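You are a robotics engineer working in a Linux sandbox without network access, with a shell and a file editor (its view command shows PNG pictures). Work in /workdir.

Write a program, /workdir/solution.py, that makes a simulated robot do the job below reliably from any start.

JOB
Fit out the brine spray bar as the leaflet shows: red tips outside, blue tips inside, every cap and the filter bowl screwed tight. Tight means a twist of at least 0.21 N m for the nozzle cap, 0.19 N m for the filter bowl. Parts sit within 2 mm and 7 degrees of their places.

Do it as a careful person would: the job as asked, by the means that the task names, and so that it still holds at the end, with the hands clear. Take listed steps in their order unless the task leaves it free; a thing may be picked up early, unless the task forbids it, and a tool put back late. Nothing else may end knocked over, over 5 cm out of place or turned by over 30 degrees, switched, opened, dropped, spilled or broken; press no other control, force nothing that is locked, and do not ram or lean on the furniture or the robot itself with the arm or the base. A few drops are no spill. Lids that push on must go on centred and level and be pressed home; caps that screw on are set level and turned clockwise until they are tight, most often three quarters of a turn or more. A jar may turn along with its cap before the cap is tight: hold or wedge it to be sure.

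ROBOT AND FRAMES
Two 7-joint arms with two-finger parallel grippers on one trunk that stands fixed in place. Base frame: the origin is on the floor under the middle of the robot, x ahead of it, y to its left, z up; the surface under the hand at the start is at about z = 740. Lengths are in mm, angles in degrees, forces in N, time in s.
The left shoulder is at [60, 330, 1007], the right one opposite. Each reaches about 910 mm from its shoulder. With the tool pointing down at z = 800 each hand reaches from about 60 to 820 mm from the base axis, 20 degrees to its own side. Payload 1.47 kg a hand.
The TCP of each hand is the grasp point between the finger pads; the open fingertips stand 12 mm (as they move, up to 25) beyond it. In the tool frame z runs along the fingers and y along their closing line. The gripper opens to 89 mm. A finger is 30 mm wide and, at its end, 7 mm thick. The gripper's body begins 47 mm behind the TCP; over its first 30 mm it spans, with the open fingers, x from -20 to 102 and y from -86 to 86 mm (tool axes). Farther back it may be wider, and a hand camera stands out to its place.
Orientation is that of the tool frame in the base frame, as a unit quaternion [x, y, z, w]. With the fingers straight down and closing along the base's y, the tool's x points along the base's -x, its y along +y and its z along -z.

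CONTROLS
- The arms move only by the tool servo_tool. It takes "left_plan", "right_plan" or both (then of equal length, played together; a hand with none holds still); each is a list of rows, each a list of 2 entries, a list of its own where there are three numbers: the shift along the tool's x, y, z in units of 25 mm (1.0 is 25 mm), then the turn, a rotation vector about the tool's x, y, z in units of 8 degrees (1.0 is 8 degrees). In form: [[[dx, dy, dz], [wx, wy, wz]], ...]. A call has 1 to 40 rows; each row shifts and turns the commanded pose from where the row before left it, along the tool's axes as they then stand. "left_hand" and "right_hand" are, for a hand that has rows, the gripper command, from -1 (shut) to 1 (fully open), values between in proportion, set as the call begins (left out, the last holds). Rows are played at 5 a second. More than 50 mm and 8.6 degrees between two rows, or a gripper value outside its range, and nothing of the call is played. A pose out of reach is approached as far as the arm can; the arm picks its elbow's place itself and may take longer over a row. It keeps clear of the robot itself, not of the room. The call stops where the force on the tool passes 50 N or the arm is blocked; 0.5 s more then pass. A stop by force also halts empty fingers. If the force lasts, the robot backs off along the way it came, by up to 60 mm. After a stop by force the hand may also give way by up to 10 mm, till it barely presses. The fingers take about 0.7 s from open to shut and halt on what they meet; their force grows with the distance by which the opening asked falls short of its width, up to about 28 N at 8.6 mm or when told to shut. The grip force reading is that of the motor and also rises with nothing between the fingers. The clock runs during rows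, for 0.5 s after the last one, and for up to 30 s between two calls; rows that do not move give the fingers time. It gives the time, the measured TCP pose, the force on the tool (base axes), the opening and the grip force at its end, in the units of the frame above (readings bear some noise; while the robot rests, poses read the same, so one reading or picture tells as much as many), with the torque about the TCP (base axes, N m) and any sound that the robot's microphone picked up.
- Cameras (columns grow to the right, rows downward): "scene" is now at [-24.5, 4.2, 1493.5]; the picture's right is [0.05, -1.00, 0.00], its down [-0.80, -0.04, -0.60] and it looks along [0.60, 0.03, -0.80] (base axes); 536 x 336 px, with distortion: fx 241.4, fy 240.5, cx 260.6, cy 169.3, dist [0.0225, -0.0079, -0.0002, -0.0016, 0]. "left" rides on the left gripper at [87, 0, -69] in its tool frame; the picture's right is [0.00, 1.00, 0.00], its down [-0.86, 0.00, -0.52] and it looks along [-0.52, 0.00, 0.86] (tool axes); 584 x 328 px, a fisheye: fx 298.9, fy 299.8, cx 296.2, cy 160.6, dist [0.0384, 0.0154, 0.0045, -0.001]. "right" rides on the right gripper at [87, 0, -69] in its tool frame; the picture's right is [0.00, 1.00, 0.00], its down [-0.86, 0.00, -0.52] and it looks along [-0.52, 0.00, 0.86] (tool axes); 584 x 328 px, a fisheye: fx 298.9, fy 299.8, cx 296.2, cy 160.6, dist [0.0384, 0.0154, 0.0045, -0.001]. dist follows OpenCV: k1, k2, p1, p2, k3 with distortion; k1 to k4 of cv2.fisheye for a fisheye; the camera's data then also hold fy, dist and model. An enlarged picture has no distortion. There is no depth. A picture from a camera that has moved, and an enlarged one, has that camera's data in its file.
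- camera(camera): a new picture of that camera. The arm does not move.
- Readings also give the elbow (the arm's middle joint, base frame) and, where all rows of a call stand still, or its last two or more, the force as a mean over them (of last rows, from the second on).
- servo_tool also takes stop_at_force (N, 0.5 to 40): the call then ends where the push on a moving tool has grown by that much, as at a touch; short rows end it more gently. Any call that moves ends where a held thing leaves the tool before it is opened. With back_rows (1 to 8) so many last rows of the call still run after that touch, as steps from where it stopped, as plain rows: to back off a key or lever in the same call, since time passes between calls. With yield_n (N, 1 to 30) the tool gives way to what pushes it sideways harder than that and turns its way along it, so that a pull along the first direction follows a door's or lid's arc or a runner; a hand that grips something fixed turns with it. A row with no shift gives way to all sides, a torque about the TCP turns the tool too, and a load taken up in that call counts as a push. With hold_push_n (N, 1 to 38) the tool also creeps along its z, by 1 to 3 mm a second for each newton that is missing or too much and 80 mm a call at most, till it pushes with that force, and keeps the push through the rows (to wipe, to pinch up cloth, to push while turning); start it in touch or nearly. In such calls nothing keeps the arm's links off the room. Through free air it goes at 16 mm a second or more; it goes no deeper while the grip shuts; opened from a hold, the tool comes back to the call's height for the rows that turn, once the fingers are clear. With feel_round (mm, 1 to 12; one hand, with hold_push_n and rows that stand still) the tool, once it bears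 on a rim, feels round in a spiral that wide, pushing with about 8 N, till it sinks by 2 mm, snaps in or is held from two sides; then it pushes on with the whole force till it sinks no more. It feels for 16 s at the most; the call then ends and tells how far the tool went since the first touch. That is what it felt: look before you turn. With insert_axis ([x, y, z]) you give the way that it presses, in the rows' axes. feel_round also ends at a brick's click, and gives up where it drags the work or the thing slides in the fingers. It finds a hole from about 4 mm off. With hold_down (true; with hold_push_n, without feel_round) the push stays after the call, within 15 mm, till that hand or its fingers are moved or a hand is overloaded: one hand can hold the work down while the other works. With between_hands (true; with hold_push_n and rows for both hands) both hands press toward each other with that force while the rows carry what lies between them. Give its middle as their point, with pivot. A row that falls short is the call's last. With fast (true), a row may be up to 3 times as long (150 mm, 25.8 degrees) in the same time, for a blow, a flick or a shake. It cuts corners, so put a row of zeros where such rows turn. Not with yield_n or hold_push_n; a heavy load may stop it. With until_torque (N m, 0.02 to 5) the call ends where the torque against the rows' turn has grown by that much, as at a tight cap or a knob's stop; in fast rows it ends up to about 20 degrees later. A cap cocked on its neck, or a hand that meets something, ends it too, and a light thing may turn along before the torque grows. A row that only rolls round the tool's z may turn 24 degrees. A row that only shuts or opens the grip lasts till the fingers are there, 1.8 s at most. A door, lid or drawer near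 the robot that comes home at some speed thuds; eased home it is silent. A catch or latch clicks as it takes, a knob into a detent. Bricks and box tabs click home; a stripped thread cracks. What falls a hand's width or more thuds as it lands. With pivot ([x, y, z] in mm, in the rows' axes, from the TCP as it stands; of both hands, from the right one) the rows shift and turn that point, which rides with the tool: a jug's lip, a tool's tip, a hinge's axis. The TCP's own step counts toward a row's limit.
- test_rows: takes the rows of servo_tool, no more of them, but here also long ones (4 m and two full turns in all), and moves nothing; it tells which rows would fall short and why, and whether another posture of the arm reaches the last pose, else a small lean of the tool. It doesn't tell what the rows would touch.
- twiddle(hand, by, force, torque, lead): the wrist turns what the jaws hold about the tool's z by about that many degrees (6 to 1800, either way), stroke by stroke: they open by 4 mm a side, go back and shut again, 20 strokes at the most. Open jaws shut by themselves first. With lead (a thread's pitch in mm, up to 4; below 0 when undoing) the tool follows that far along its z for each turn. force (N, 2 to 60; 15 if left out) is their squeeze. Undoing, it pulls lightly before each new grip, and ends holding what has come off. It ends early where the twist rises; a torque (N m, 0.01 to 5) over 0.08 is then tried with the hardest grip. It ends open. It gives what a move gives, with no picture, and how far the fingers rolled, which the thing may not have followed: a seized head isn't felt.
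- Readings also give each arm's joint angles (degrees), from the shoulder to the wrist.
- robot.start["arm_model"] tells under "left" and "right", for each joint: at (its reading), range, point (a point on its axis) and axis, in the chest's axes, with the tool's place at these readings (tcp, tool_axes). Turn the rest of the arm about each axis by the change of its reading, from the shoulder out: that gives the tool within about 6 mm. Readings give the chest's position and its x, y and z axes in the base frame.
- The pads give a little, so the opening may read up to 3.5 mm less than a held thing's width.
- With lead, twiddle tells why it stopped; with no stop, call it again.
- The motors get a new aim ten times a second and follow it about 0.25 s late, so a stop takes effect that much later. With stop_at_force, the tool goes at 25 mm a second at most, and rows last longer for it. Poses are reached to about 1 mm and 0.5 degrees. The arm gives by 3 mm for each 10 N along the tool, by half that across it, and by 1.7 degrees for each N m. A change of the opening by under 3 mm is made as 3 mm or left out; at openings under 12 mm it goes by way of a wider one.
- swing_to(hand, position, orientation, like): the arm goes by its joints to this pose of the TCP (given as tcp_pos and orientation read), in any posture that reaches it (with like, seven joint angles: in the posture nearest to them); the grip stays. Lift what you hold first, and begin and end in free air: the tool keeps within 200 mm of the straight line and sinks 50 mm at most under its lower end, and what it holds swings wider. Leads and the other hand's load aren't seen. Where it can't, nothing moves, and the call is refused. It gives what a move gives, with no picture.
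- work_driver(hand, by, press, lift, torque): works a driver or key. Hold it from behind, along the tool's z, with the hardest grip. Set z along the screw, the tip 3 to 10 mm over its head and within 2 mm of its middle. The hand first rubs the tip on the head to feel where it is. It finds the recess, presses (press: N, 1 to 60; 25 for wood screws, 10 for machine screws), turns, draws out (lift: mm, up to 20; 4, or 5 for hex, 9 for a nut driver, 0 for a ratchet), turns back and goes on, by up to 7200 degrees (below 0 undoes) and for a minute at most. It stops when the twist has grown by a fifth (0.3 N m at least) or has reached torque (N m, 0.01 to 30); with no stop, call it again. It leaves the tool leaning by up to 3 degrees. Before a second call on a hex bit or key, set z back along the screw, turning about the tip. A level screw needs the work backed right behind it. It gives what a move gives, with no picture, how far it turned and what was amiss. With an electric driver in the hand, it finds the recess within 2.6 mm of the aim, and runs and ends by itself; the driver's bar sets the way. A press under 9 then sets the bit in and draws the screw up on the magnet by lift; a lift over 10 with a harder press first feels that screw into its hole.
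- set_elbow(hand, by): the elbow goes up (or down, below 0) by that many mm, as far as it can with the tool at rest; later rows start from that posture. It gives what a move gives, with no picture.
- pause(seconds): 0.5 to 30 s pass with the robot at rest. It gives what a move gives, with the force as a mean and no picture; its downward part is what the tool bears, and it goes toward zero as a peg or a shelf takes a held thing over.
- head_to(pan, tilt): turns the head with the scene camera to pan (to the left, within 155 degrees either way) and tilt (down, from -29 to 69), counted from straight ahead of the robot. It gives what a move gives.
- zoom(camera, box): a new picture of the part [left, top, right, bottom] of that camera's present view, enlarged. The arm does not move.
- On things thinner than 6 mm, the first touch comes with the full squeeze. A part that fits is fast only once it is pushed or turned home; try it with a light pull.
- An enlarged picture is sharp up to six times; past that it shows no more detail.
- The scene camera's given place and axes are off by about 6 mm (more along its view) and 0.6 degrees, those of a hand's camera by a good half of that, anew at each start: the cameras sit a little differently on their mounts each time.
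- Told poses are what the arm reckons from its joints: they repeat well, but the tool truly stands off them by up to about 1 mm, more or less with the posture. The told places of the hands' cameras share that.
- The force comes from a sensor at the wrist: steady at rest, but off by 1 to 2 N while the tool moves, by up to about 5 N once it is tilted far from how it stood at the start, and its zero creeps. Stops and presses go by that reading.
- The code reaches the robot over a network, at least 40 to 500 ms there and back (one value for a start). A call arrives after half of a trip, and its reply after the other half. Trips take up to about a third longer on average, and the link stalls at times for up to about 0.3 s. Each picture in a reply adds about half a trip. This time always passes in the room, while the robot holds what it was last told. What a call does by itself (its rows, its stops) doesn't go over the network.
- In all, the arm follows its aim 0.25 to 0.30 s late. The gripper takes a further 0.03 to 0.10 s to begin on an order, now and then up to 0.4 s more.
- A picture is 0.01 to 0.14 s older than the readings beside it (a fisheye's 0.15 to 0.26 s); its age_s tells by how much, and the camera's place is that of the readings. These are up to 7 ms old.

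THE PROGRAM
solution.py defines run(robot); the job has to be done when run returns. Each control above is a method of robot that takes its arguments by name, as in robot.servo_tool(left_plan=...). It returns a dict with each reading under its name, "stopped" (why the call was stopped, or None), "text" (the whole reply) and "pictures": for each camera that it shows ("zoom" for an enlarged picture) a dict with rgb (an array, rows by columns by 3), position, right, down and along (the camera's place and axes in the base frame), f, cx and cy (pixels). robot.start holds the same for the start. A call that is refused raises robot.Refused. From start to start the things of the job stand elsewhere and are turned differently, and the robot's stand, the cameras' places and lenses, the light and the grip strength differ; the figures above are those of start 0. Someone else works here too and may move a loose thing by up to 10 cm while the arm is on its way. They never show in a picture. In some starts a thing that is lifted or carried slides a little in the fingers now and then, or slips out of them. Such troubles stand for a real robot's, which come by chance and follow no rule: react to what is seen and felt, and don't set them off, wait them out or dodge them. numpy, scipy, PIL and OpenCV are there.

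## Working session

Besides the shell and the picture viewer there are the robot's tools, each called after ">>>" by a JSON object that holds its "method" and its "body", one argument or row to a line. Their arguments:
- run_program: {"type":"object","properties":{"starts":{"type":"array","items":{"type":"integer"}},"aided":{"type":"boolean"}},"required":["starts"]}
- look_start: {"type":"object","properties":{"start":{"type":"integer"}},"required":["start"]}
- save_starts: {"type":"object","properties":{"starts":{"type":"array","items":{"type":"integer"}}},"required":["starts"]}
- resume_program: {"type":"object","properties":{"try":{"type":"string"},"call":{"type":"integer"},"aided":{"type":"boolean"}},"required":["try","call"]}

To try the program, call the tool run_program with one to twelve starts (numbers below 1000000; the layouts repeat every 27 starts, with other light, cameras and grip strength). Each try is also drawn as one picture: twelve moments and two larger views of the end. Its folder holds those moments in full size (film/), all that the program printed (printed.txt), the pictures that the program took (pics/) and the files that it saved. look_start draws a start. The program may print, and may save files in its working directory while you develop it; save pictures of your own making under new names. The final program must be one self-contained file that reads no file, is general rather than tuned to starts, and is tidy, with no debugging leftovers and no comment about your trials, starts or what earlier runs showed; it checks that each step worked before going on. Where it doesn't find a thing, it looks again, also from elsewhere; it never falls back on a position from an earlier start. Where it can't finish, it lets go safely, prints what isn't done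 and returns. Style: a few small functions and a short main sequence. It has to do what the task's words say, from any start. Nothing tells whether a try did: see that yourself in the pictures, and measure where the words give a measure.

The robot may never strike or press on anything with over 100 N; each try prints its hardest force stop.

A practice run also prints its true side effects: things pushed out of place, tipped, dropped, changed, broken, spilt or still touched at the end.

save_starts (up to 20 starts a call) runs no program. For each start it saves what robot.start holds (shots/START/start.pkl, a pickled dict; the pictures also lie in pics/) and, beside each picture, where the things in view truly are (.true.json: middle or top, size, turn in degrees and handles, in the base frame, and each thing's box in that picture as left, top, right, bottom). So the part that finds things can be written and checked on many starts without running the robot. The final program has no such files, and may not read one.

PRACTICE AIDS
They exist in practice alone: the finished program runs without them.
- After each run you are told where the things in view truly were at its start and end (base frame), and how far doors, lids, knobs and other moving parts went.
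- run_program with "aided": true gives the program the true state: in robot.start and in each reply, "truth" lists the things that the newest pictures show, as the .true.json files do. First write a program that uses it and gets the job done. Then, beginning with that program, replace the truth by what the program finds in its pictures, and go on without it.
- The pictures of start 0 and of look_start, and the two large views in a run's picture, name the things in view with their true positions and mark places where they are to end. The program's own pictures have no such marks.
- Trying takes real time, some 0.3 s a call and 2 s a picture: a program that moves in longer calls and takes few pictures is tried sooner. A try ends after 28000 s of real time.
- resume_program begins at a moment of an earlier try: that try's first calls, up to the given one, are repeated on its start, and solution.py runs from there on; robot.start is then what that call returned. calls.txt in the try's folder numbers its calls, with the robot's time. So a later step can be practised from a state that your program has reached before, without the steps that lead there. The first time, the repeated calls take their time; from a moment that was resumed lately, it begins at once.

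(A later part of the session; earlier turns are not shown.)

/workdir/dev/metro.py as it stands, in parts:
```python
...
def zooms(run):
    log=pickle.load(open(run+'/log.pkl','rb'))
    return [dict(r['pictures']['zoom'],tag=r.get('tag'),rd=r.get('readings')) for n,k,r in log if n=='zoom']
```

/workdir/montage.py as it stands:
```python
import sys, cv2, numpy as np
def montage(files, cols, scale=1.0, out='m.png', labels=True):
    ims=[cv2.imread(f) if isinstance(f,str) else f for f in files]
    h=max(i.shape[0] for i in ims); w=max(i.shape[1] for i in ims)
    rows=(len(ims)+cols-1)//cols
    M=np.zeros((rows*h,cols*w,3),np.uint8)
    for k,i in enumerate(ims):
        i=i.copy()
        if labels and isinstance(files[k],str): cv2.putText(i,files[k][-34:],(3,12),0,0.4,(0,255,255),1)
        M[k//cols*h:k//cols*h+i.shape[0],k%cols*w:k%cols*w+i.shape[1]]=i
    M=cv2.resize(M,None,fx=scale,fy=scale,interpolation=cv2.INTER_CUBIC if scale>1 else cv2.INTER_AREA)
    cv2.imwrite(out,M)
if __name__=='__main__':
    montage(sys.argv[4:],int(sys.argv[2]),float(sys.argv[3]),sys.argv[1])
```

View /workdir/v/a.png

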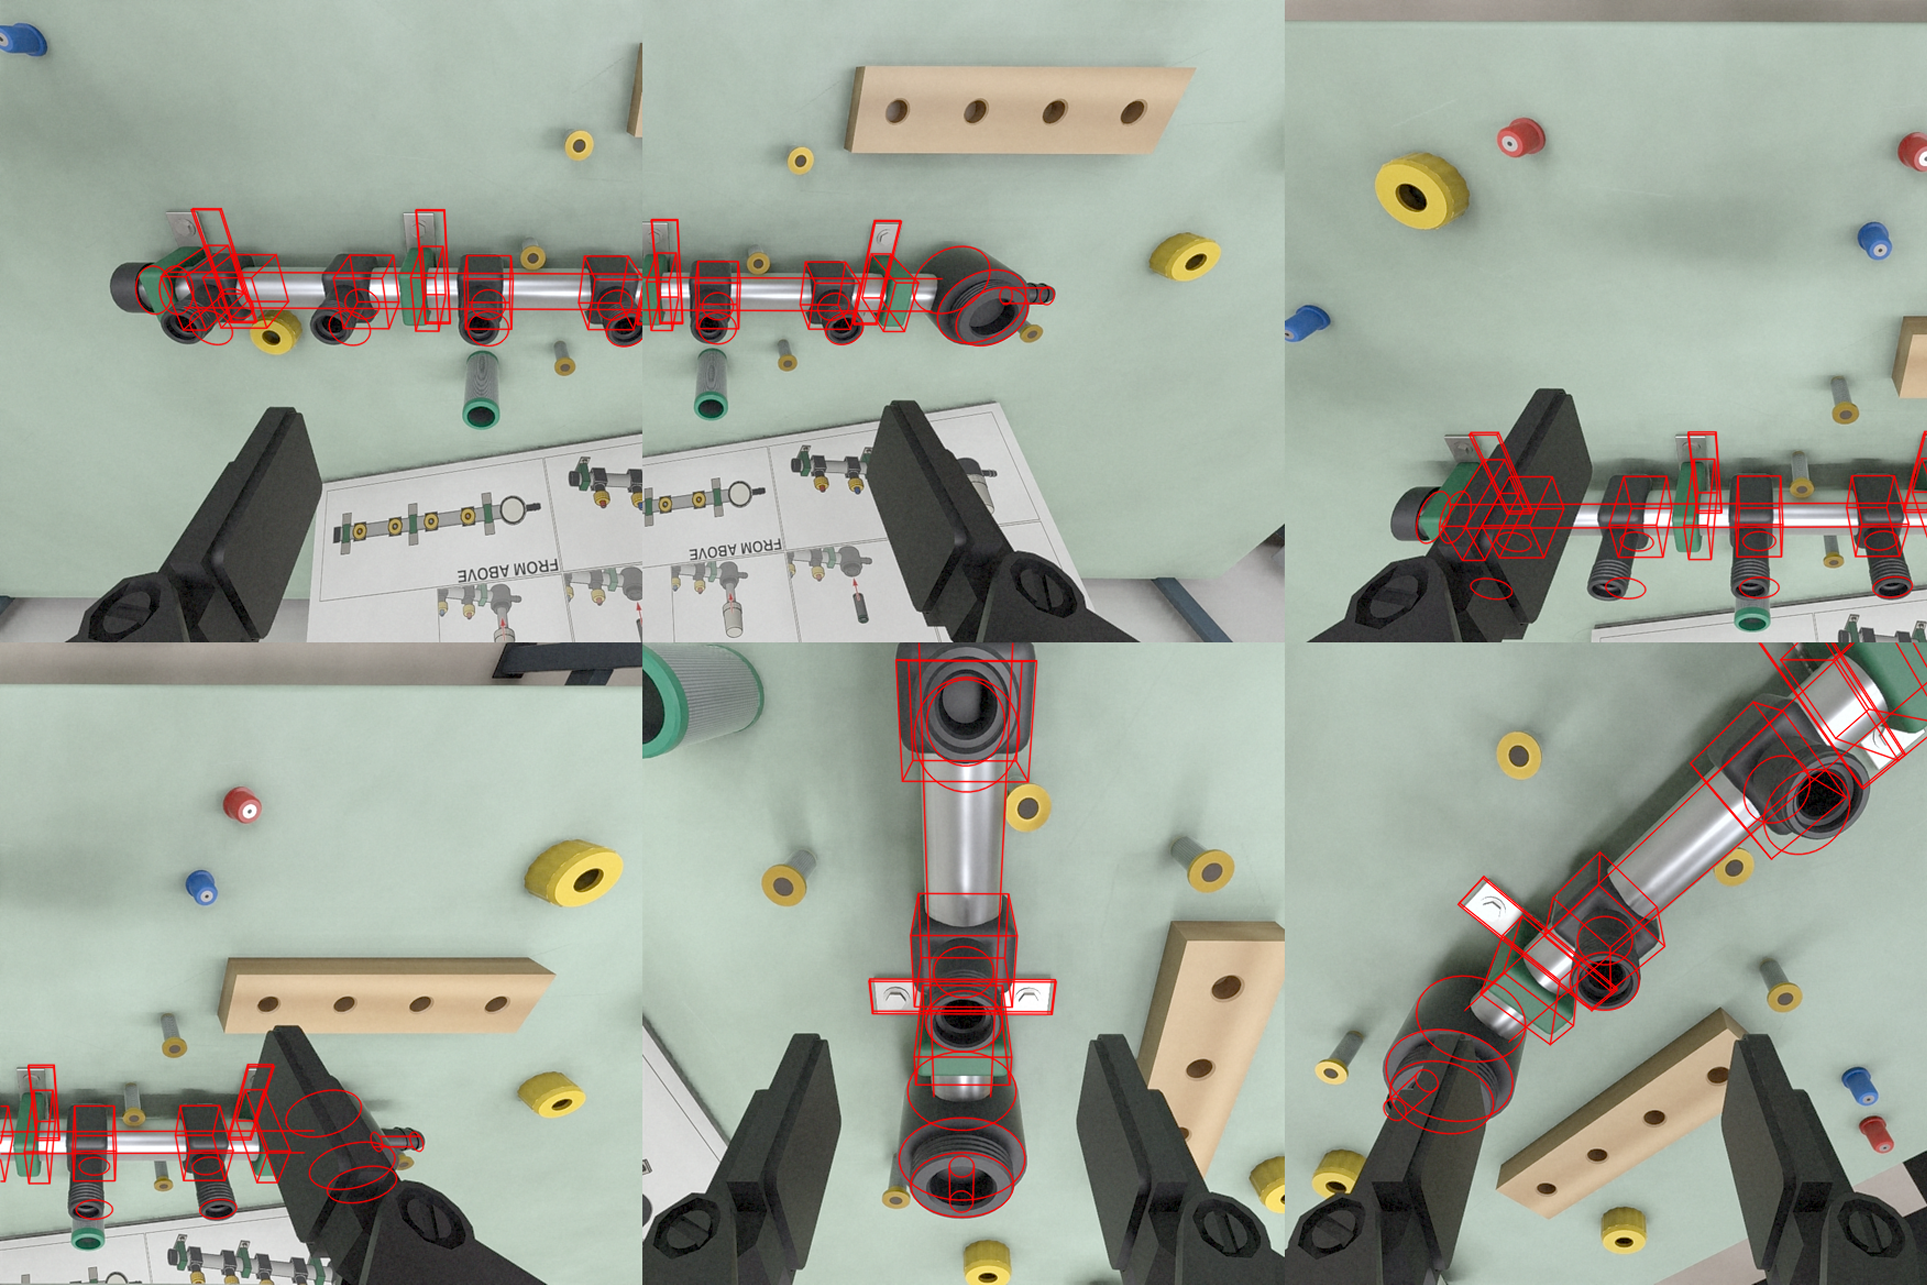

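```bash
cd /workdir && ls -la . dev runs v | head -120 && cat dev/base.py
```

```text
.:
total 44
drwxr-xr-x  8 agent agent 4096 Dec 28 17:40 .
drwxr-xr-x 22 root  root  4096 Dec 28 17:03 ..
drwxr-xr-x  2 agent agent 4096 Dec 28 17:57 dev
-rw-r--r--  1 agent agent  756 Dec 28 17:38 montage.py
drwxr-xr-x  2 agent agent 4096 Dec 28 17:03 pics
drwxr-xr-x 11 agent agent 4096 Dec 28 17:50 runs
drwxr-xr-x 22 agent agent 4096 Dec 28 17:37 shots
-rw-r--r--  1 agent agent 4440 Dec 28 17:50 solution.py
drwxr-xr-x  3 agent agent 4096 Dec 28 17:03 start0
drwxr-xr-x  2 agent agent 4096 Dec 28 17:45 v

dev:
total 80
drwxr-xr-x 2 agent agent 4096 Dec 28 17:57 .
drwxr-xr-x 8 agent agent 4096 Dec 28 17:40 ..
-rw-r--r-- 1 agent agent 3082 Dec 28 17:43 base.py
-rw-r--r-- 1 agent agent 1852 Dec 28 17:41 cam.py
-rw-r--r-- 1 agent agent  821 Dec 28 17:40 e1.py
-rw-r--r-- 1 agent agent 2235 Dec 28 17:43 e2.py
-rw-r--r-- 1 agent agent 1153 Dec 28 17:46 e3.py
-rw-r--r-- 1 agent agent 1257 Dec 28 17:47 e4.py
-rw-r--r-- 1 agent agent 1358 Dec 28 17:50 e5.py
-rw-r--r-- 1 agent agent  968 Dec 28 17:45 m1.py
-rw-r--r-- 1 agent agent 1328 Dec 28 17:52 m2.py
-rw-r--r-- 1 agent agent 4027 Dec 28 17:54 m3.py
-rw-r--r-- 1 agent agent 4194 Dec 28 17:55 m3b.py
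-rw-r--r-- 1 agent agent 1244 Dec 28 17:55 m4.py
-rw-r--r-- 1 agent agent 1344 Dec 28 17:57 m5.py
-rw-r--r-- 1 agent agent 2067 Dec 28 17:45 metro.py
-rw-r--r-- 1 agent agent  240 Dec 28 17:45 x0.npy
-rw-r--r-- 1 agent agent  560 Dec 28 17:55 x3.npy
-rw-r--r-- 1 agent agent  560 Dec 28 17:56 x3b.npy

runs:
total 44
drwxr-xr-x 11 agent agent 4096 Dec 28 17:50 .
drwxr-xr-x  8 agent agent 4096 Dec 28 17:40 ..
drwxr-xr-x  4 agent agent 4096 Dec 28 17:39 002_start10
drwxr-xr-x  4 agent agent 4096 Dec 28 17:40 003_start0
drwxr-xr-x  4 agent agent 4096 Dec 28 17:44 004_start0
drwxr-xr-x  4 agent agent 4096 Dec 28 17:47 005_start0
drwxr-xr-x  4 agent agent 4096 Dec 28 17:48 006_start0
drwxr-xr-x  4 agent agent 4096 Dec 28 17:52 007_start0
drwxr-xr-x  4 agent agent 4096 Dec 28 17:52 007_start11
drwxr-xr-x  4 agent agent 4096 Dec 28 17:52 007_start5
drwxr-xr-x  4 agent agent 4096 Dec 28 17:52 007_start7

v:
total 7868
drwxr-xr-x 2 agent agent    4096 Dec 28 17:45 .
drwxr-xr-x 8 agent agent    4096 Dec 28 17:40 ..
-rw-r--r-- 1 agent agent 3448848 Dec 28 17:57 a.png
-rw-r--r-- 1 agent agent 1615660 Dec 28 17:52 b.png
-rw-r--r-- 1 agent agent 2973763 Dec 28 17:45 c.png
import numpy as np, cv2, time, pickle
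from scipy.spatial.transform import Rotation as Rot

def down(yaw=0.0):
    return Rot.from_euler('z', yaw, degrees=True).as_matrix() @ np.diag([-1.0, 1.0, -1.0])

class Bot:
    def __init__(s, robot):
        s.r = robot; s.last = robot.start; s.log=[]
    def call(s, name, quiet=False, **kw):
        t=time.time()
        r = getattr(s.r, name)(**kw)
        if 'left_tcp_pos' in r: s.last = r
        s.log.append((name, {k:v for k,v in kw.items() if 'plan' not in k}, r))
        return r
    def pose(s, h):
        return np.array(s.last[h+'_tcp_pos'], float), Rot.from_quat(s.last[h+'_orientation']).as_matrix()
    def rows(s, h, way, step=45.0, turn=8.0):
        p, R = s.pose(h); rows=[]
        for q, Q in way:
            q=np.array(q,float); Q = R if Q is None else Q
            w = Rot.from_matrix(R.T@Q).as_rotvec()
            n = max(1, int(np.ceil(max(np.linalg.norm(q-p)/step, np.degrees(np.linalg.norm(w))/turn))))
            d=(q-p)/n
            for i in range(n):
                rows.append([(R.T@d/25).tolist(), (np.degrees(w)/n/8).tolist()])
                R = R@Rot.from_rotvec(w/n).as_matrix()
            p=q
        return rows
    def go(s, h, *way, grip=None, step=45.0, rest=0, **kw):
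        rows = s.rows(h, way, step)+[[[0,0,0],[0,0,0]]]*rest
        for i in range(0,len(rows),40):
            a={h+'_plan':rows[i:i+40]}
            if grip is not None: a[h+'_hand']=float(np.clip(grip/44.5-1,-1,1))
            r=s.call('servo_tool', **a, **kw)
        return r
    def show(s,h,tag=''):
        r=s.last
        print(tag,'t',r['time_s'],r[h+'_tcp_pos'],r[h+'_orientation'],'F',r[h+'_force'],'T',r[h+'_torque'],'w',r[h+'_width'],'gf',r[h+'_grip_force'],'q',r[h+'_joint angles'],'stop',r['stopped'],list(r.get('pictures',{})))
    def save(s,name='log.pkl'):
        pickle.dump(s.log,open(name,'wb'))

def proj(p,X):
    X=np.asarray(X,float); M=np.array([p['right'],p['down'],p['along']],float).T; c=(X-p['position'])@M
    x,y=c[...,0]/c[...,2],c[...,1]/c[...,2]
    if p.get('model')=='fisheye':
        r=np.hypot(c[...,0],c[...,1])+1e-12; t=np.arctan2(r,c[...,2]); k=p['dist']
        td=t*(1+k[0]*t**2+k[1]*t**4+k[2]*t**6+k[3]*t**8); x,y=c[...,0]/r*td,c[...,1]/r*td
    return np.stack([p['f']*x+p['cx'],p.get('fy',p['f'])*y+p['cy']],-1)
def handcam(b,h):
    p,R=b.pose(h); c=dict(b.r.start['pictures'][h]); p0=np.array(b.r.start[h+'_tcp_pos']); R0=Rot.from_quat(b.r.start[h+'_orientation']).as_matrix()
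    c['position']=p+R@R0.T@(c['position']-p0)
    for k in ('right','down','along'): c[k]=R@R0.T@c[k]
    return c
def zoom_at(b,h,X,half,tag=''):
    c=handcam(b,h) if h!='scene' else b.r.start['pictures']['scene']
    u,v=proj(c,X); H,W=c['rgb'].shape[:2]
    hx=half if h!='scene' else half*1.5
    u=np.clip(u,hx,W-hx); v=np.clip(v,half,H-half)
    r=b.call('zoom',camera=h,box=[int(u-hx),int(v-half),int(u+hx),int(v+half)])
    r['readings']=b.last; r['tag']=tag
    return r['pictures']['zoom']
def lean(yaw,a):
    return down(yaw)@Rot.from_euler('y',a,degrees=True).as_matrix()
```

```bash
cd /workdir && cat dev/cam.py dev/metro.py dev/m5.py dev/e5.py
```

```text
import numpy as np, cv2, json
def load(png):
    p=json.load(open(png[:-4]+'.json'))
    p={k:(np.array(v,float) if isinstance(v,list) else v) for k,v in p.items()}
    p['rgb']=cv2.imread(png)[:,:,::-1].copy()
    return p
def axes(p):
    M=np.array([p['right'],p['down'],p['along']],float).T
    u,_,v=np.linalg.svd(M); return u@v
def project(p,X):
    X=np.asarray(X,float); c=(X-p['position'])@axes(p)
    x,y=c[...,0]/c[...,2],c[...,1]/c[...,2]
    if p.get('model')=='fisheye':
        r=np.hypot(c[...,0],c[...,1])+1e-12; t=np.arctan2(r,c[...,2]); k=p['dist']
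        td=t*(1+k[0]*t**2+k[1]*t**4+k[2]*t**6+k[3]*t**8); x,y=c[...,0]/r*td,c[...,1]/r*td
    elif 'dist' in p:
        k1,k2,p1,p2,k3=p['dist']; r2=x*x+y*y; g=1+k1*r2+k2*r2**2+k3*r2**3
        x,y=x*g+2*p1*x*y+p2*(r2+2*x*x), y*g+p1*(r2+2*y*y)+2*p2*x*y
    return np.stack([p['f']*x+p['cx'],p.get('fy',p['f'])*y+p['cy']],-1)
def ray(p,uv):
    uv=np.asarray(uv,float).reshape(-1,1,2)
    K=np.array([[p['f'],0,p['cx']],[0,p.get('fy',p['f']),p['cy']],[0,0,1]])
    if p.get('model')=='fisheye': n=cv2.fisheye.undistortPoints(uv,K,np.array(p['dist']))
    else: n=cv2.undistortPoints(uv,K,np.array(p['dist']) if 'dist' in p else None)
    n=n.reshape(-1,2); d=np.c_[n,np.ones(len(n))]@axes(p).T
    return d/np.linalg.norm(d,axis=1)[:,None]
def onz(p,uv,z):
    d=ray(p,uv); return p['position']+d*((z-p['position'][2])/d[:,2])[:,None]
def tri(obs):
    A=np.zeros((3,3));b=np.zeros(3)
    for p,uv in obs:
        d=ray(p,uv)[0];M=np.eye(3)-np.outer(d,d);A+=M;b+=M@p['position']
    return np.linalg.solve(A,b)
def ortho(p,x0,x1,y0,y1,z,res=1.0):
    xs=np.arange(x1,x0,-res); ys=np.arange(y1,y0,-res)
    X,Y=np.meshgrid(xs,ys,indexing='ij')
    uv=project(p,np.stack([X,Y,np.full_like(X,z)],-1)).astype(np.float32)
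    return cv2.remap(p['rgb'],uv[...,0],uv[...,1],cv2.INTER_LINEAR)
import sys,pickle; sys.path.insert(0,'dev'); sys.path.insert(0,'.')
from cam import *
from montage import montage
from scipy.optimize import least_squares
from scipy.spatial.transform import Rotation as Rot
from scipy.ndimage import gaussian_filter1d
def sample(img,uv):
    uv=uv.astype(np.float32); return cv2.remap(img,uv[...,0],uv[...,1],cv2.INTER_LINEAR,borderMode=cv2.BORDER_REPLICATE)
def gray(p): return np.log(p['rgb'].astype(np.float32).mean(2)+10)
def ring(c,r,a): 
    r=np.asarray(r,float)[...,None]; return np.asarray(c)+r*np.stack([np.cos(a),np.sin(a),0*a],-1)
def coarse(p,c,r,span=8):
    res=0.1; n=int((r+span)/res); g=np.arange(-n,n+1)*res
    X,Y=np.meshgrid(g,g); im=sample(gray(p),project(p,np.stack([X,Y,0*X],-1)+c))
    m=int((r+1)/res); k=np.arange(-m,m+1)*res; d=np.hypot(*np.meshgrid(k,k))-r
    T=(d*np.exp(-d*d/2/0.25**2)).astype(np.float32); T-=np.abs(T)*T.sum()/np.abs(T).sum()
    im=np.minimum(im,np.log(75)).astype(np.float32); T=T.astype(np.float32)
    s=cv2.matchTemplate(im,T,cv2.TM_CCORR); j,i=np.unravel_index(s.argmax(),s.shape)
    return c+[(i+m-n)*res,(j+m-n)*res,0]
def edges(p,c,r,sign,span=0.6,n=48,a0=0,a1=2*np.pi):
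    a=np.linspace(a0,a1,n*5,endpoint=False); d=np.arange(-span,span+.01,0.025)
    P=ring(c,(r+d)[:,None],a[None,:]); im=sample(gray(p),project(p,P)).reshape(len(d),n,5).mean(2)
    g=sign*gaussian_filter1d(im,3,axis=0,order=1,mode='nearest'); k=g.argmax(0)
    am=a.reshape(n,5).mean(1); ok=(k>2)&(k<len(d)-3)&(g.max(0)>0.006)
    return project(p,ring(c,r+d[k],am))[ok]
def corrected(p,x):
    q=dict(p); A=axes(p); B=A@Rot.from_rotvec(np.radians(x[3:6])).as_matrix()
    q['position']=p['position']+A@x[:3]; q['right'],q['down'],q['along']=B.T; return q
def ponz(p,uv,z):
    d=np.c_[(uv[:,0]-p['cx'])/p['f'],(uv[:,1]-p['cy'])/p['f'],np.ones(len(uv))]@axes(p).T
    return p['position']+d*((z-p['position'][2])/d[:,2])[:,None]
def zooms(run):
    log=pickle.load(open(run+'/log.pkl','rb'))
    return [dict(r['pictures']['zoom'],tag=r.get('tag'),rd=r.get('readings')) for n,k,r in log if n=='zoom']
from metro import *
x3=np.load('dev/x3.npy'); xc=x3[6:12].copy()
Z=zooms('runs/004_start0')
def cor(p,g=(3.35,.1,0)):
    x=xc.copy(); x[:3]+=g[0]*np.array([0,-.856,-.517])+g[1]*np.array([1,0,0])+g[2]*np.array([0,-.517,.856]); return corrected(p,x)
O=np.array([599.2,120.1,740.5])
def W(P): P=np.asarray(P,float); return O+np.stack([P[...,1],-P[...,0],P[...,2]],-1)
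def box(u0,u1,v,z0,z1):
    c=[(u,s,z) for u in(u0,u1) for s in(-v,v) for z in(z0,z1)]
    return [[c[i],c[j]] for i in range(8) for j in range(i) if bin(i^j).count('1')==1]
a=np.linspace(0,2*np.pi,40)
def zc(u,r,z): return [np.c_[u+r*np.cos(a),r*np.sin(a),z+0*a]]
def uc(u,r,z): return [np.c_[u+0*a,r*np.cos(a),z+r*np.sin(a)]]
H=32
L=zc(0,27,50)+zc(0,27,10)+zc(0,21,62)+uc(-55,6,H)+uc(-27,6,H)+[[(-55,s,H),(-27,s,H)] for s in(-6,6)]+[[(20,s,H),(365,s,H)] for s in(-12.5,12.5)]+uc(365,15,H)+uc(379,15,H)
for u in (95,170,245,320): L+=box(u-14,u+14,17,H-17,H+17)+zc(u,11,76)+zc(u,10,49)
for u in (52,207.5,350): L+=box(u-7,u+7,18,2,H+18)+box(u-9,u+9,42,0,2)
ims=[]
for p in [p for p in Z if p['tag']=='bar']+[p for p in Z if p['tag']=='wide'][3:5]:
    q=cor(p); im=(255*(p['rgb'][:,:,::-1]/255)**.6).astype(np.uint8).copy()
    for l in L: cv2.polylines(im,[(project(q,W(l))*16).astype(np.int32)],False,(0,0,255),1,cv2.LINE_AA,4)
    ims.append(im)
montage(ims,3,1.1,'v/a.png')
def run(robot):
    b=Bot(robot)
    def still(): b.call('pause',seconds=0.7)
    T=robot.start['truth']
    blk=[t for t in T if 'block' in t['name']][0]['centre']
    for h,s in (('left',1),('right',-1)):
        p,R=b.pose(h)
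        P=np.array([blk[0]-110,s*190,880])
        b.go(h,(P+[0,0,100],down(0)),(P,None))
        for w in (89,55,20):
            b.go(h,(P,down(0)),grip=w,rest=4); still(); b.show(h)
            p,R=b.pose(h)
            if w>40:
                for k in (-1,1): zoom_at(b,h,p+R@[0,k*(w/2+3),8],65,f'finger {h}')
            else: zoom_at(b,h,p+R@[0,0,15],70,f'finger {h}')
        b.go(h,(P+[0,s*100,150],down(0)),grip=89)
    seen=set()
    for t in sorted(T,key=lambda t:t['centre'][0]):
        c=np.array(t['centre']); h='left' if c[1]>0 else 'right'; s=1 if h=='left' else -1
        if t['name'] in seen or t['name'] in('leaflet','strainer block') or c[0]>690 or abs(c[1])>345: continue
        seen.add(t['name']); big=max(t['size'])>50
        for d in ([0,0,130],[50,0,130],[-40,0,105]):
            q=np.array([c[0],c[1],740])+d+[0,0,20*big]
            b.go(h,(b.pose(h)[0]*[1,1,0]+[0,0,q[2]+20],None),(q,down(0))); still()
            zoom_at(b,h,c,90 if big else 50,t['name']+' '+h)
        b.call('camera',camera=h)
        b.go(h,([blk[0]-100,s*300,1000],down(0)))
    b.log.append(('truth',{},T))
    b.save()
```

View /workdir/v/a.png

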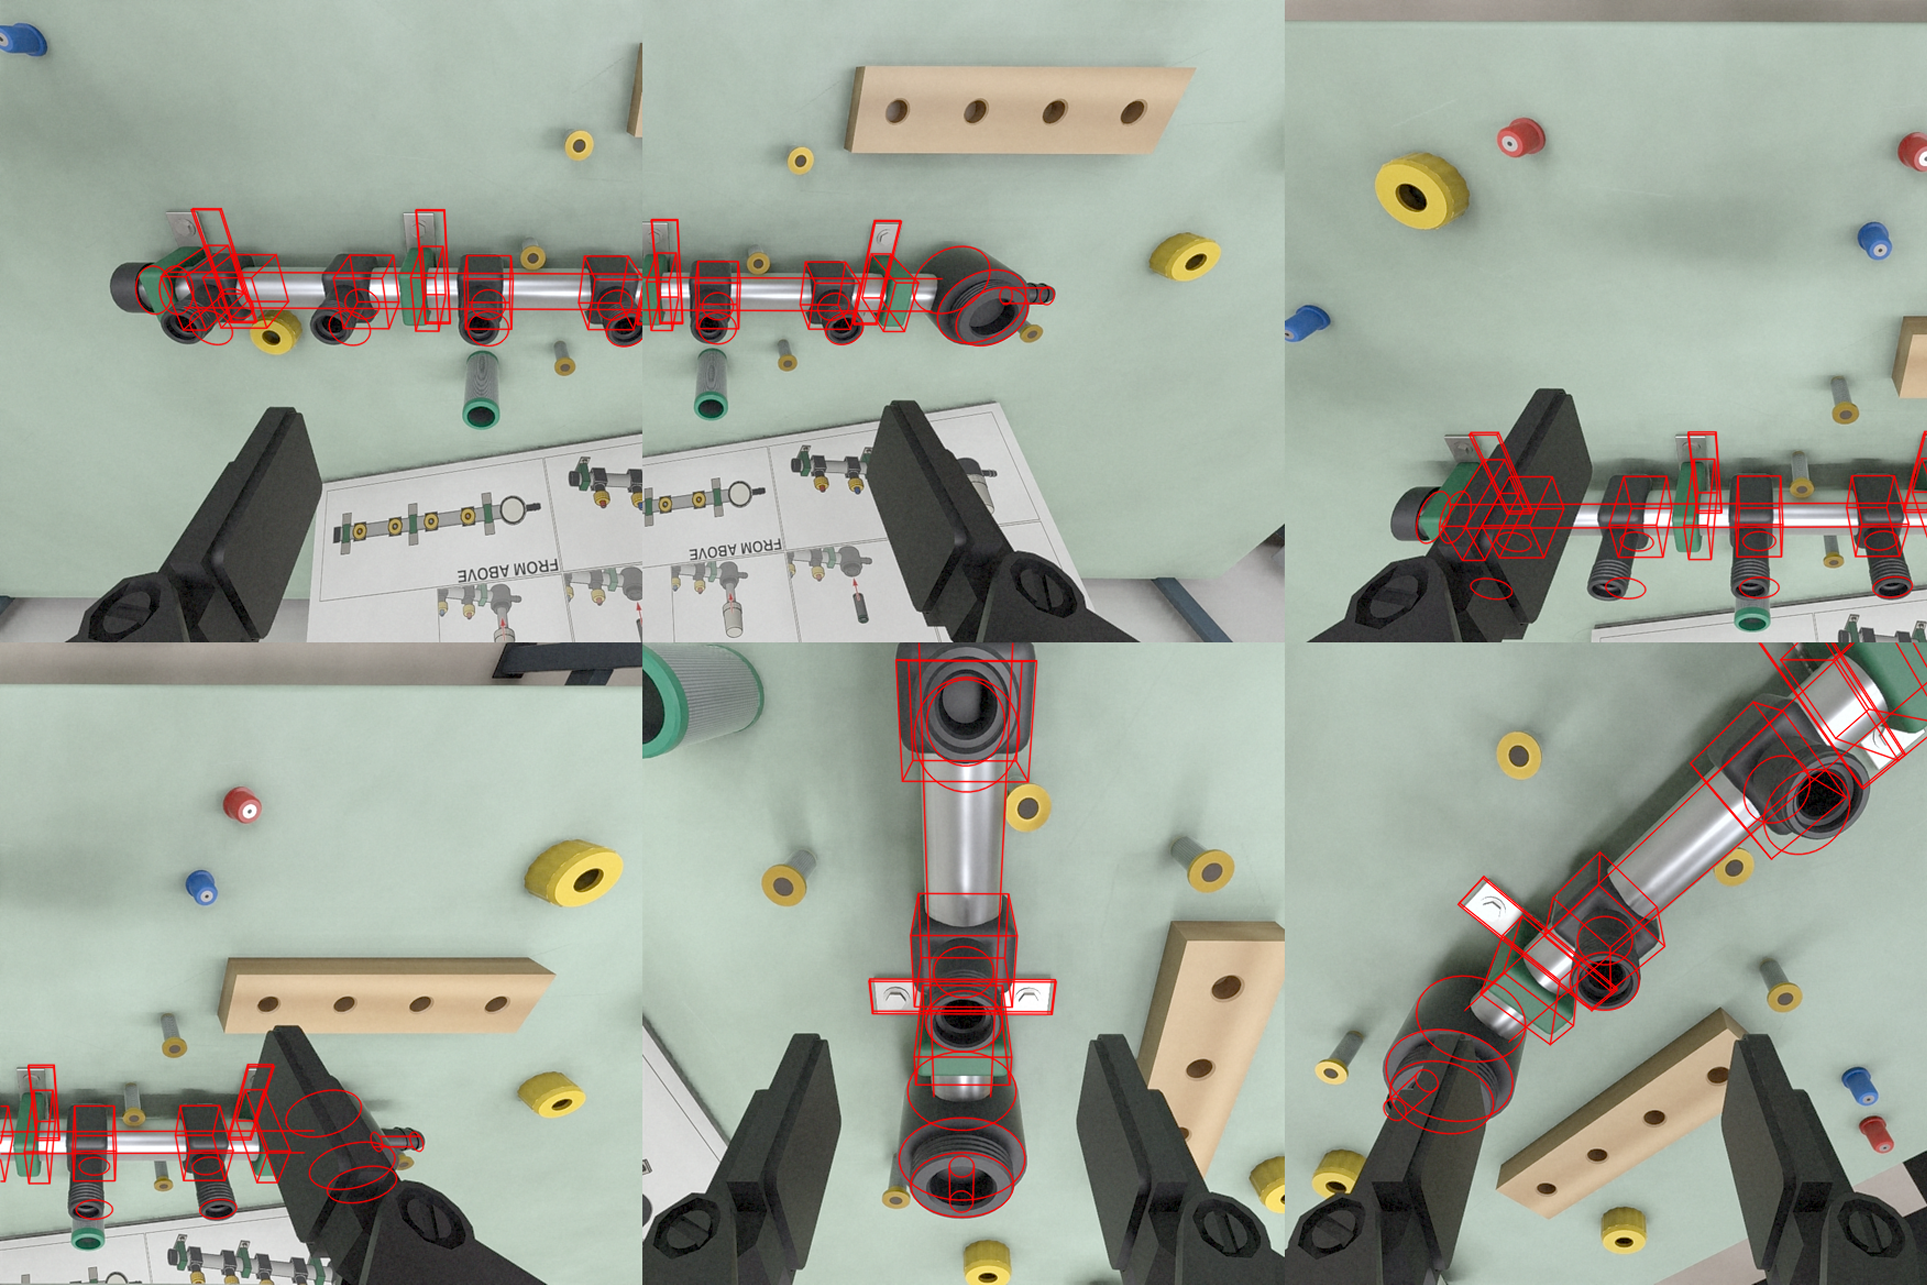

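View /workdir/start0/pics/000_scene.png

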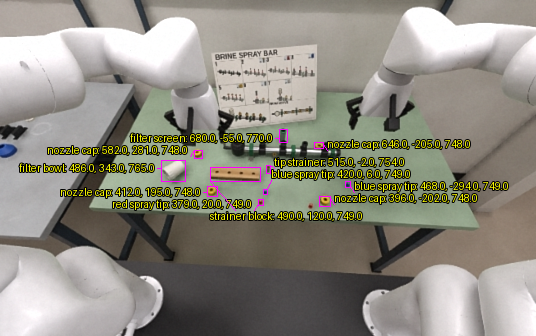

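```bash
cd /workdir && sed -i 's/(95,170,245,320)/(95,175,255,335)/; s/(52,207.5,350)/(52,215,370)/; s/(365,s,H)/(385,s,H)/; s/uc(365,15,H)+uc(379,15,H)/uc(385,15,H)+uc(401,15,H)/' dev/m5.py && python3 dev/m5.py && cat > dev/m6.py <<'E'
from metro import *
ims=[]
for s in (0,7):
    Z=zooms(f'runs/007_start{s}')
    for p in Z:
        if not p['tag'].startswith('finger'): ims.append(p['rgb'][:,:,::-1].copy()); print(s,p['tag'],p['f'],p['position'])
montage(ims[:18],6,0.55,'v/b.png')
E
python3 dev/m6.py; cat dev/m3.py
```

```text
0 red spray tip right 1691.0 [ 284.9 -151.4  938.5]
0 red spray tip right 1536.0 [ 335.3 -151.   938.8]
0 red spray tip right 1691.0 [ 244.9 -152.3  914.5]
0 nozzle cap right 1691.0 [ 308.5 -201.6  939.4]
0 nozzle cap right 1537.8 [ 358.1 -201.2  938.9]
0 nozzle cap right 1693.2 [ 268.3 -202.1  913.9]
0 blue spray tip left 1693.2 [331.5   5.9 939.5]
0 blue spray tip left 1528.9 [383.4   6.8 940.2]
0 blue spray tip left 1691.0 [292.9   5.4 913.9]
0 filter bowl left 894.1 [398.2 344.1 959.1]
0 filter bowl left 862.8 [448.2 342.2 959.1]
0 filter bowl left 900.3 [359.4 343.6 935.1]
0 tip strainer right 1693.2 [427.9  -2.5 939.4]
0 tip strainer right 1537.8 [478.   -1.8 939.7]
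0 tip strainer right 1686.7 [ 3.871e+02 -7.000e-01  9.137e+02]
0 filter screen right 894.7 [593.5 -56.3 958.4]
0 filter screen right 882.6 [597.1 -55.3 976.9]
0 filter screen right 894.7 [552.8 -54.4 934.7]
7 tip strainer right 1693.2 [289.5 -19.2 938.2]
7 tip strainer right 1527.0 [339.5 -19.3 939.1]
7 tip strainer right 1691.0 [249.6 -19.5 914.9]
7 filter screen left 894.1 [296.3 237.9 959.7]
7 filter screen left 862.8 [346.2 237.6 960.1]
7 filter screen left 896.6 [256.1 238.3 933.8]
7 nozzle cap right 1688.9 [ 382.1 -344.5  939.7]
7 nozzle cap right 1518.2 [ 432.4 -342.9  938.6]
7 nozzle cap right 1695.4 [ 342.7 -345.6  914.4]
7 filter bowl right 892.2 [ 389.6 -199.7  959.9]
7 filter bowl right 862.3 [ 439.1 -200.3  958.4]
7 filter bowl right 900.3 [ 349.9 -199.3  935.6]
7 blue spray tip right 1691.0 [ 518.8 -339.3  938.5]
7 blue spray tip right 1518.2 [ 569.8 -340.   939.1]
7 blue spray tip right 1693.2 [ 479.4 -340.5  913.8]
from metro import *
from m2 import tipz
def lines(w,g):
    z=tipz(w); a,b,c,e,f,xx=g
    return [((16+a,w/2+7+b,z-15),(16+a,w/2+7+b,z-4)),((15.2+c,w/2+6.2,z-.8+c),(15.2+c,w/2+2.8,z-.8+c)),((11,w/2+e,z-1.5+f),(-11,w/2+e,z-1.5+f)),((-15+xx,w/2+e,z-6),(-15+xx,w/2+e,z-30))]
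def incam(p):
    h=p['tag'].split()[-1]; R=Rot.from_quat(p['rd'][h+'_orientation']).as_matrix()
    return np.r_[R.T@(p['position']-p['rd'][h+'_tcp_pos']),R.T@p['right'],R.T@p['down'],R.T@p['along']]
def find(q,A,B,s,span):
    u=project(q,np.array([A,B])*[1,s,1]); t=u[1]-u[0]; L=np.linalg.norm(t); t/=L; n=np.array([-t[1],t[0]])*s
    k=np.linspace(0,1,60)[:,None]; P=u[0]+k*(u[1]-u[0]); d=np.arange(-span,span+.1,.25)
    uv=P[None]+d[:,None,None]*n
    im=sample(q['rgb'].astype(np.float32).max(2),uv).reshape(len(d),6,10).mean(2)
    g=gaussian_filter1d(im,4,axis=0,order=1,mode='nearest'); lo=gaussian_filter1d(im,4,axis=0)
    g=g*SG; k=g.argmax(0); Pm=P.reshape(6,10,2).mean(1); kk=np.clip(k,1,len(d)-2); c=np.arange(6); sub=0.5*(g[kk-1,c]-g[kk+1,c])/np.minimum(g[kk-1,c]-2*g[kk,c]+g[kk+1,c],-1e-9); pts=Pm+(d[k]+.25*np.clip(sub,-1,1))[:,None]*n
    ok=(k>4)&(k<len(d)-5)&(g.max(0)>2.0)&(pts>3).all(1)&(pts<580).all(1)
    return pts[ok]
SG=1
cams=[]
for s in (0,7,11,5):
    Z=zooms(f'runs/007_start{s}')
    for h in('left','right'):
        m=np.mean([incam(p) for p in Z if p['tag'].endswith(h)],0); L=[]
        for p in Z:
            if p['tag']=='finger '+h:
                q=dict(p,position=m[:3],right=m[3:6],down=m[6:9],along=m[9:],w=p['rd'][h+'_width']); L.append(q)
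        cams.append(L); print(s,h,m.round(3)[[0,1,2,9,10,11]])
x=np.zeros(6+48); x[:6]=[-1,0,-.8,0,.5,-.5]
G=np.stack(np.meshgrid(*[np.arange(-9,9.1,.75)]*3),-1).reshape(-1,3)
for i,L in enumerate(cams):
    sc=np.zeros(len(G))
    for q in L:
        B=np.clip((cv2.GaussianBlur(q['rgb'].max(2).astype(np.float32),(0,0),2)-50)/40,0,1)
        for s in (-1,1):
            for A,E in lines(q['w'],x[:6]):
                P=(np.array(A)+np.linspace(0,1,5)[:,None]*(np.array(E)-A))*[1,s,1]
                u=project(q,P); t=u[-1]-u[0]; t/=np.linalg.norm(t); n=np.array([-t[1],t[0]])*s
                if not ((u>0)&(u<584)).all(): continue
                u=project(q,P[None]-(G@axes(q).T)[:,None])
                sc+=(sample(B,u+6*n)-sample(B,u-6*n)).sum(1)
    x[6+6*i:9+6*i]=G[sc.argmax()]; print(G[sc.argmax()],sc.max())
for span in (12,6,4,3):
    obs=[]
    for i,L in enumerate(cams):
        for q in L:
            qc=corrected(q,x[6+6*i:12+6*i])
            for s in(-1,1):
                for j,(A,B) in enumerate(lines(q['w'],x[:6])):
                    pts=find(qc,A,B,s,span)
                    if len(pts): obs.append((i,q,s,j,pts))
    def res(x,per=False):
        o=[]
        for i,q,s,j,pts in obs:
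            u=project(corrected(q,x[6+6*i:12+6*i]),np.array(lines(q['w'],x[:6])[j])*[1,s,1]); t=u[1]-u[0]; t/=np.linalg.norm(t)
            o.append((pts-u[0])@np.array([-t[1],t[0]])*s)
        if per: return o
        return np.concatenate(o+[(x[6:].reshape(8,6)/[1.5,1.5,1.5,.3,.3,.3]).ravel()*.1,x[:6]*.02])
    own=np.concatenate([[o[0]]*len(o[4]) for o in obs]); n=len(own)
    for it in range(6):
        r=res(x); J=np.zeros((len(r),54))
        for k in range(6):
            d=np.zeros(54); d[k]=1e-4; J[:,k]=(res(x+d)-r)/1e-4
            d=np.zeros(54); d[6+k::6]=1e-4; c=(res(x+d)-r)/1e-4
            for i in range(8): J[:n,6+6*i+k]=c[:n]*(own==i); J[n+6*i+k,6+6*i+k]=c[n+6*i+k]
        sc=max(.15,span/(1+it)/6); wt=np.ones(len(r)); wt[:n]=1/np.sqrt(1+(r[:n]/sc)**2)
        x=x-np.linalg.lstsq(J*wt[:,None],r*wt,rcond=None)[0]
    print(span,len(obs),np.median(np.abs(np.concatenate(res(x,True)))).round(3),x[:6].round(2))
print(x[6:].reshape(8,6).round(2))
import collections; D=collections.defaultdict(list)
for o,r in zip(obs,res(x,True)): D[(round(o[1]['w']/5)*5,o[2],o[3])]+=list(r)
for k in sorted(D): print(k,len(D[k]),np.median(D[k]).round(2),(1.48*np.median(np.abs(D[k]-np.median(D[k])))).round(2))
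np.save('dev/x3.npy',x)
```

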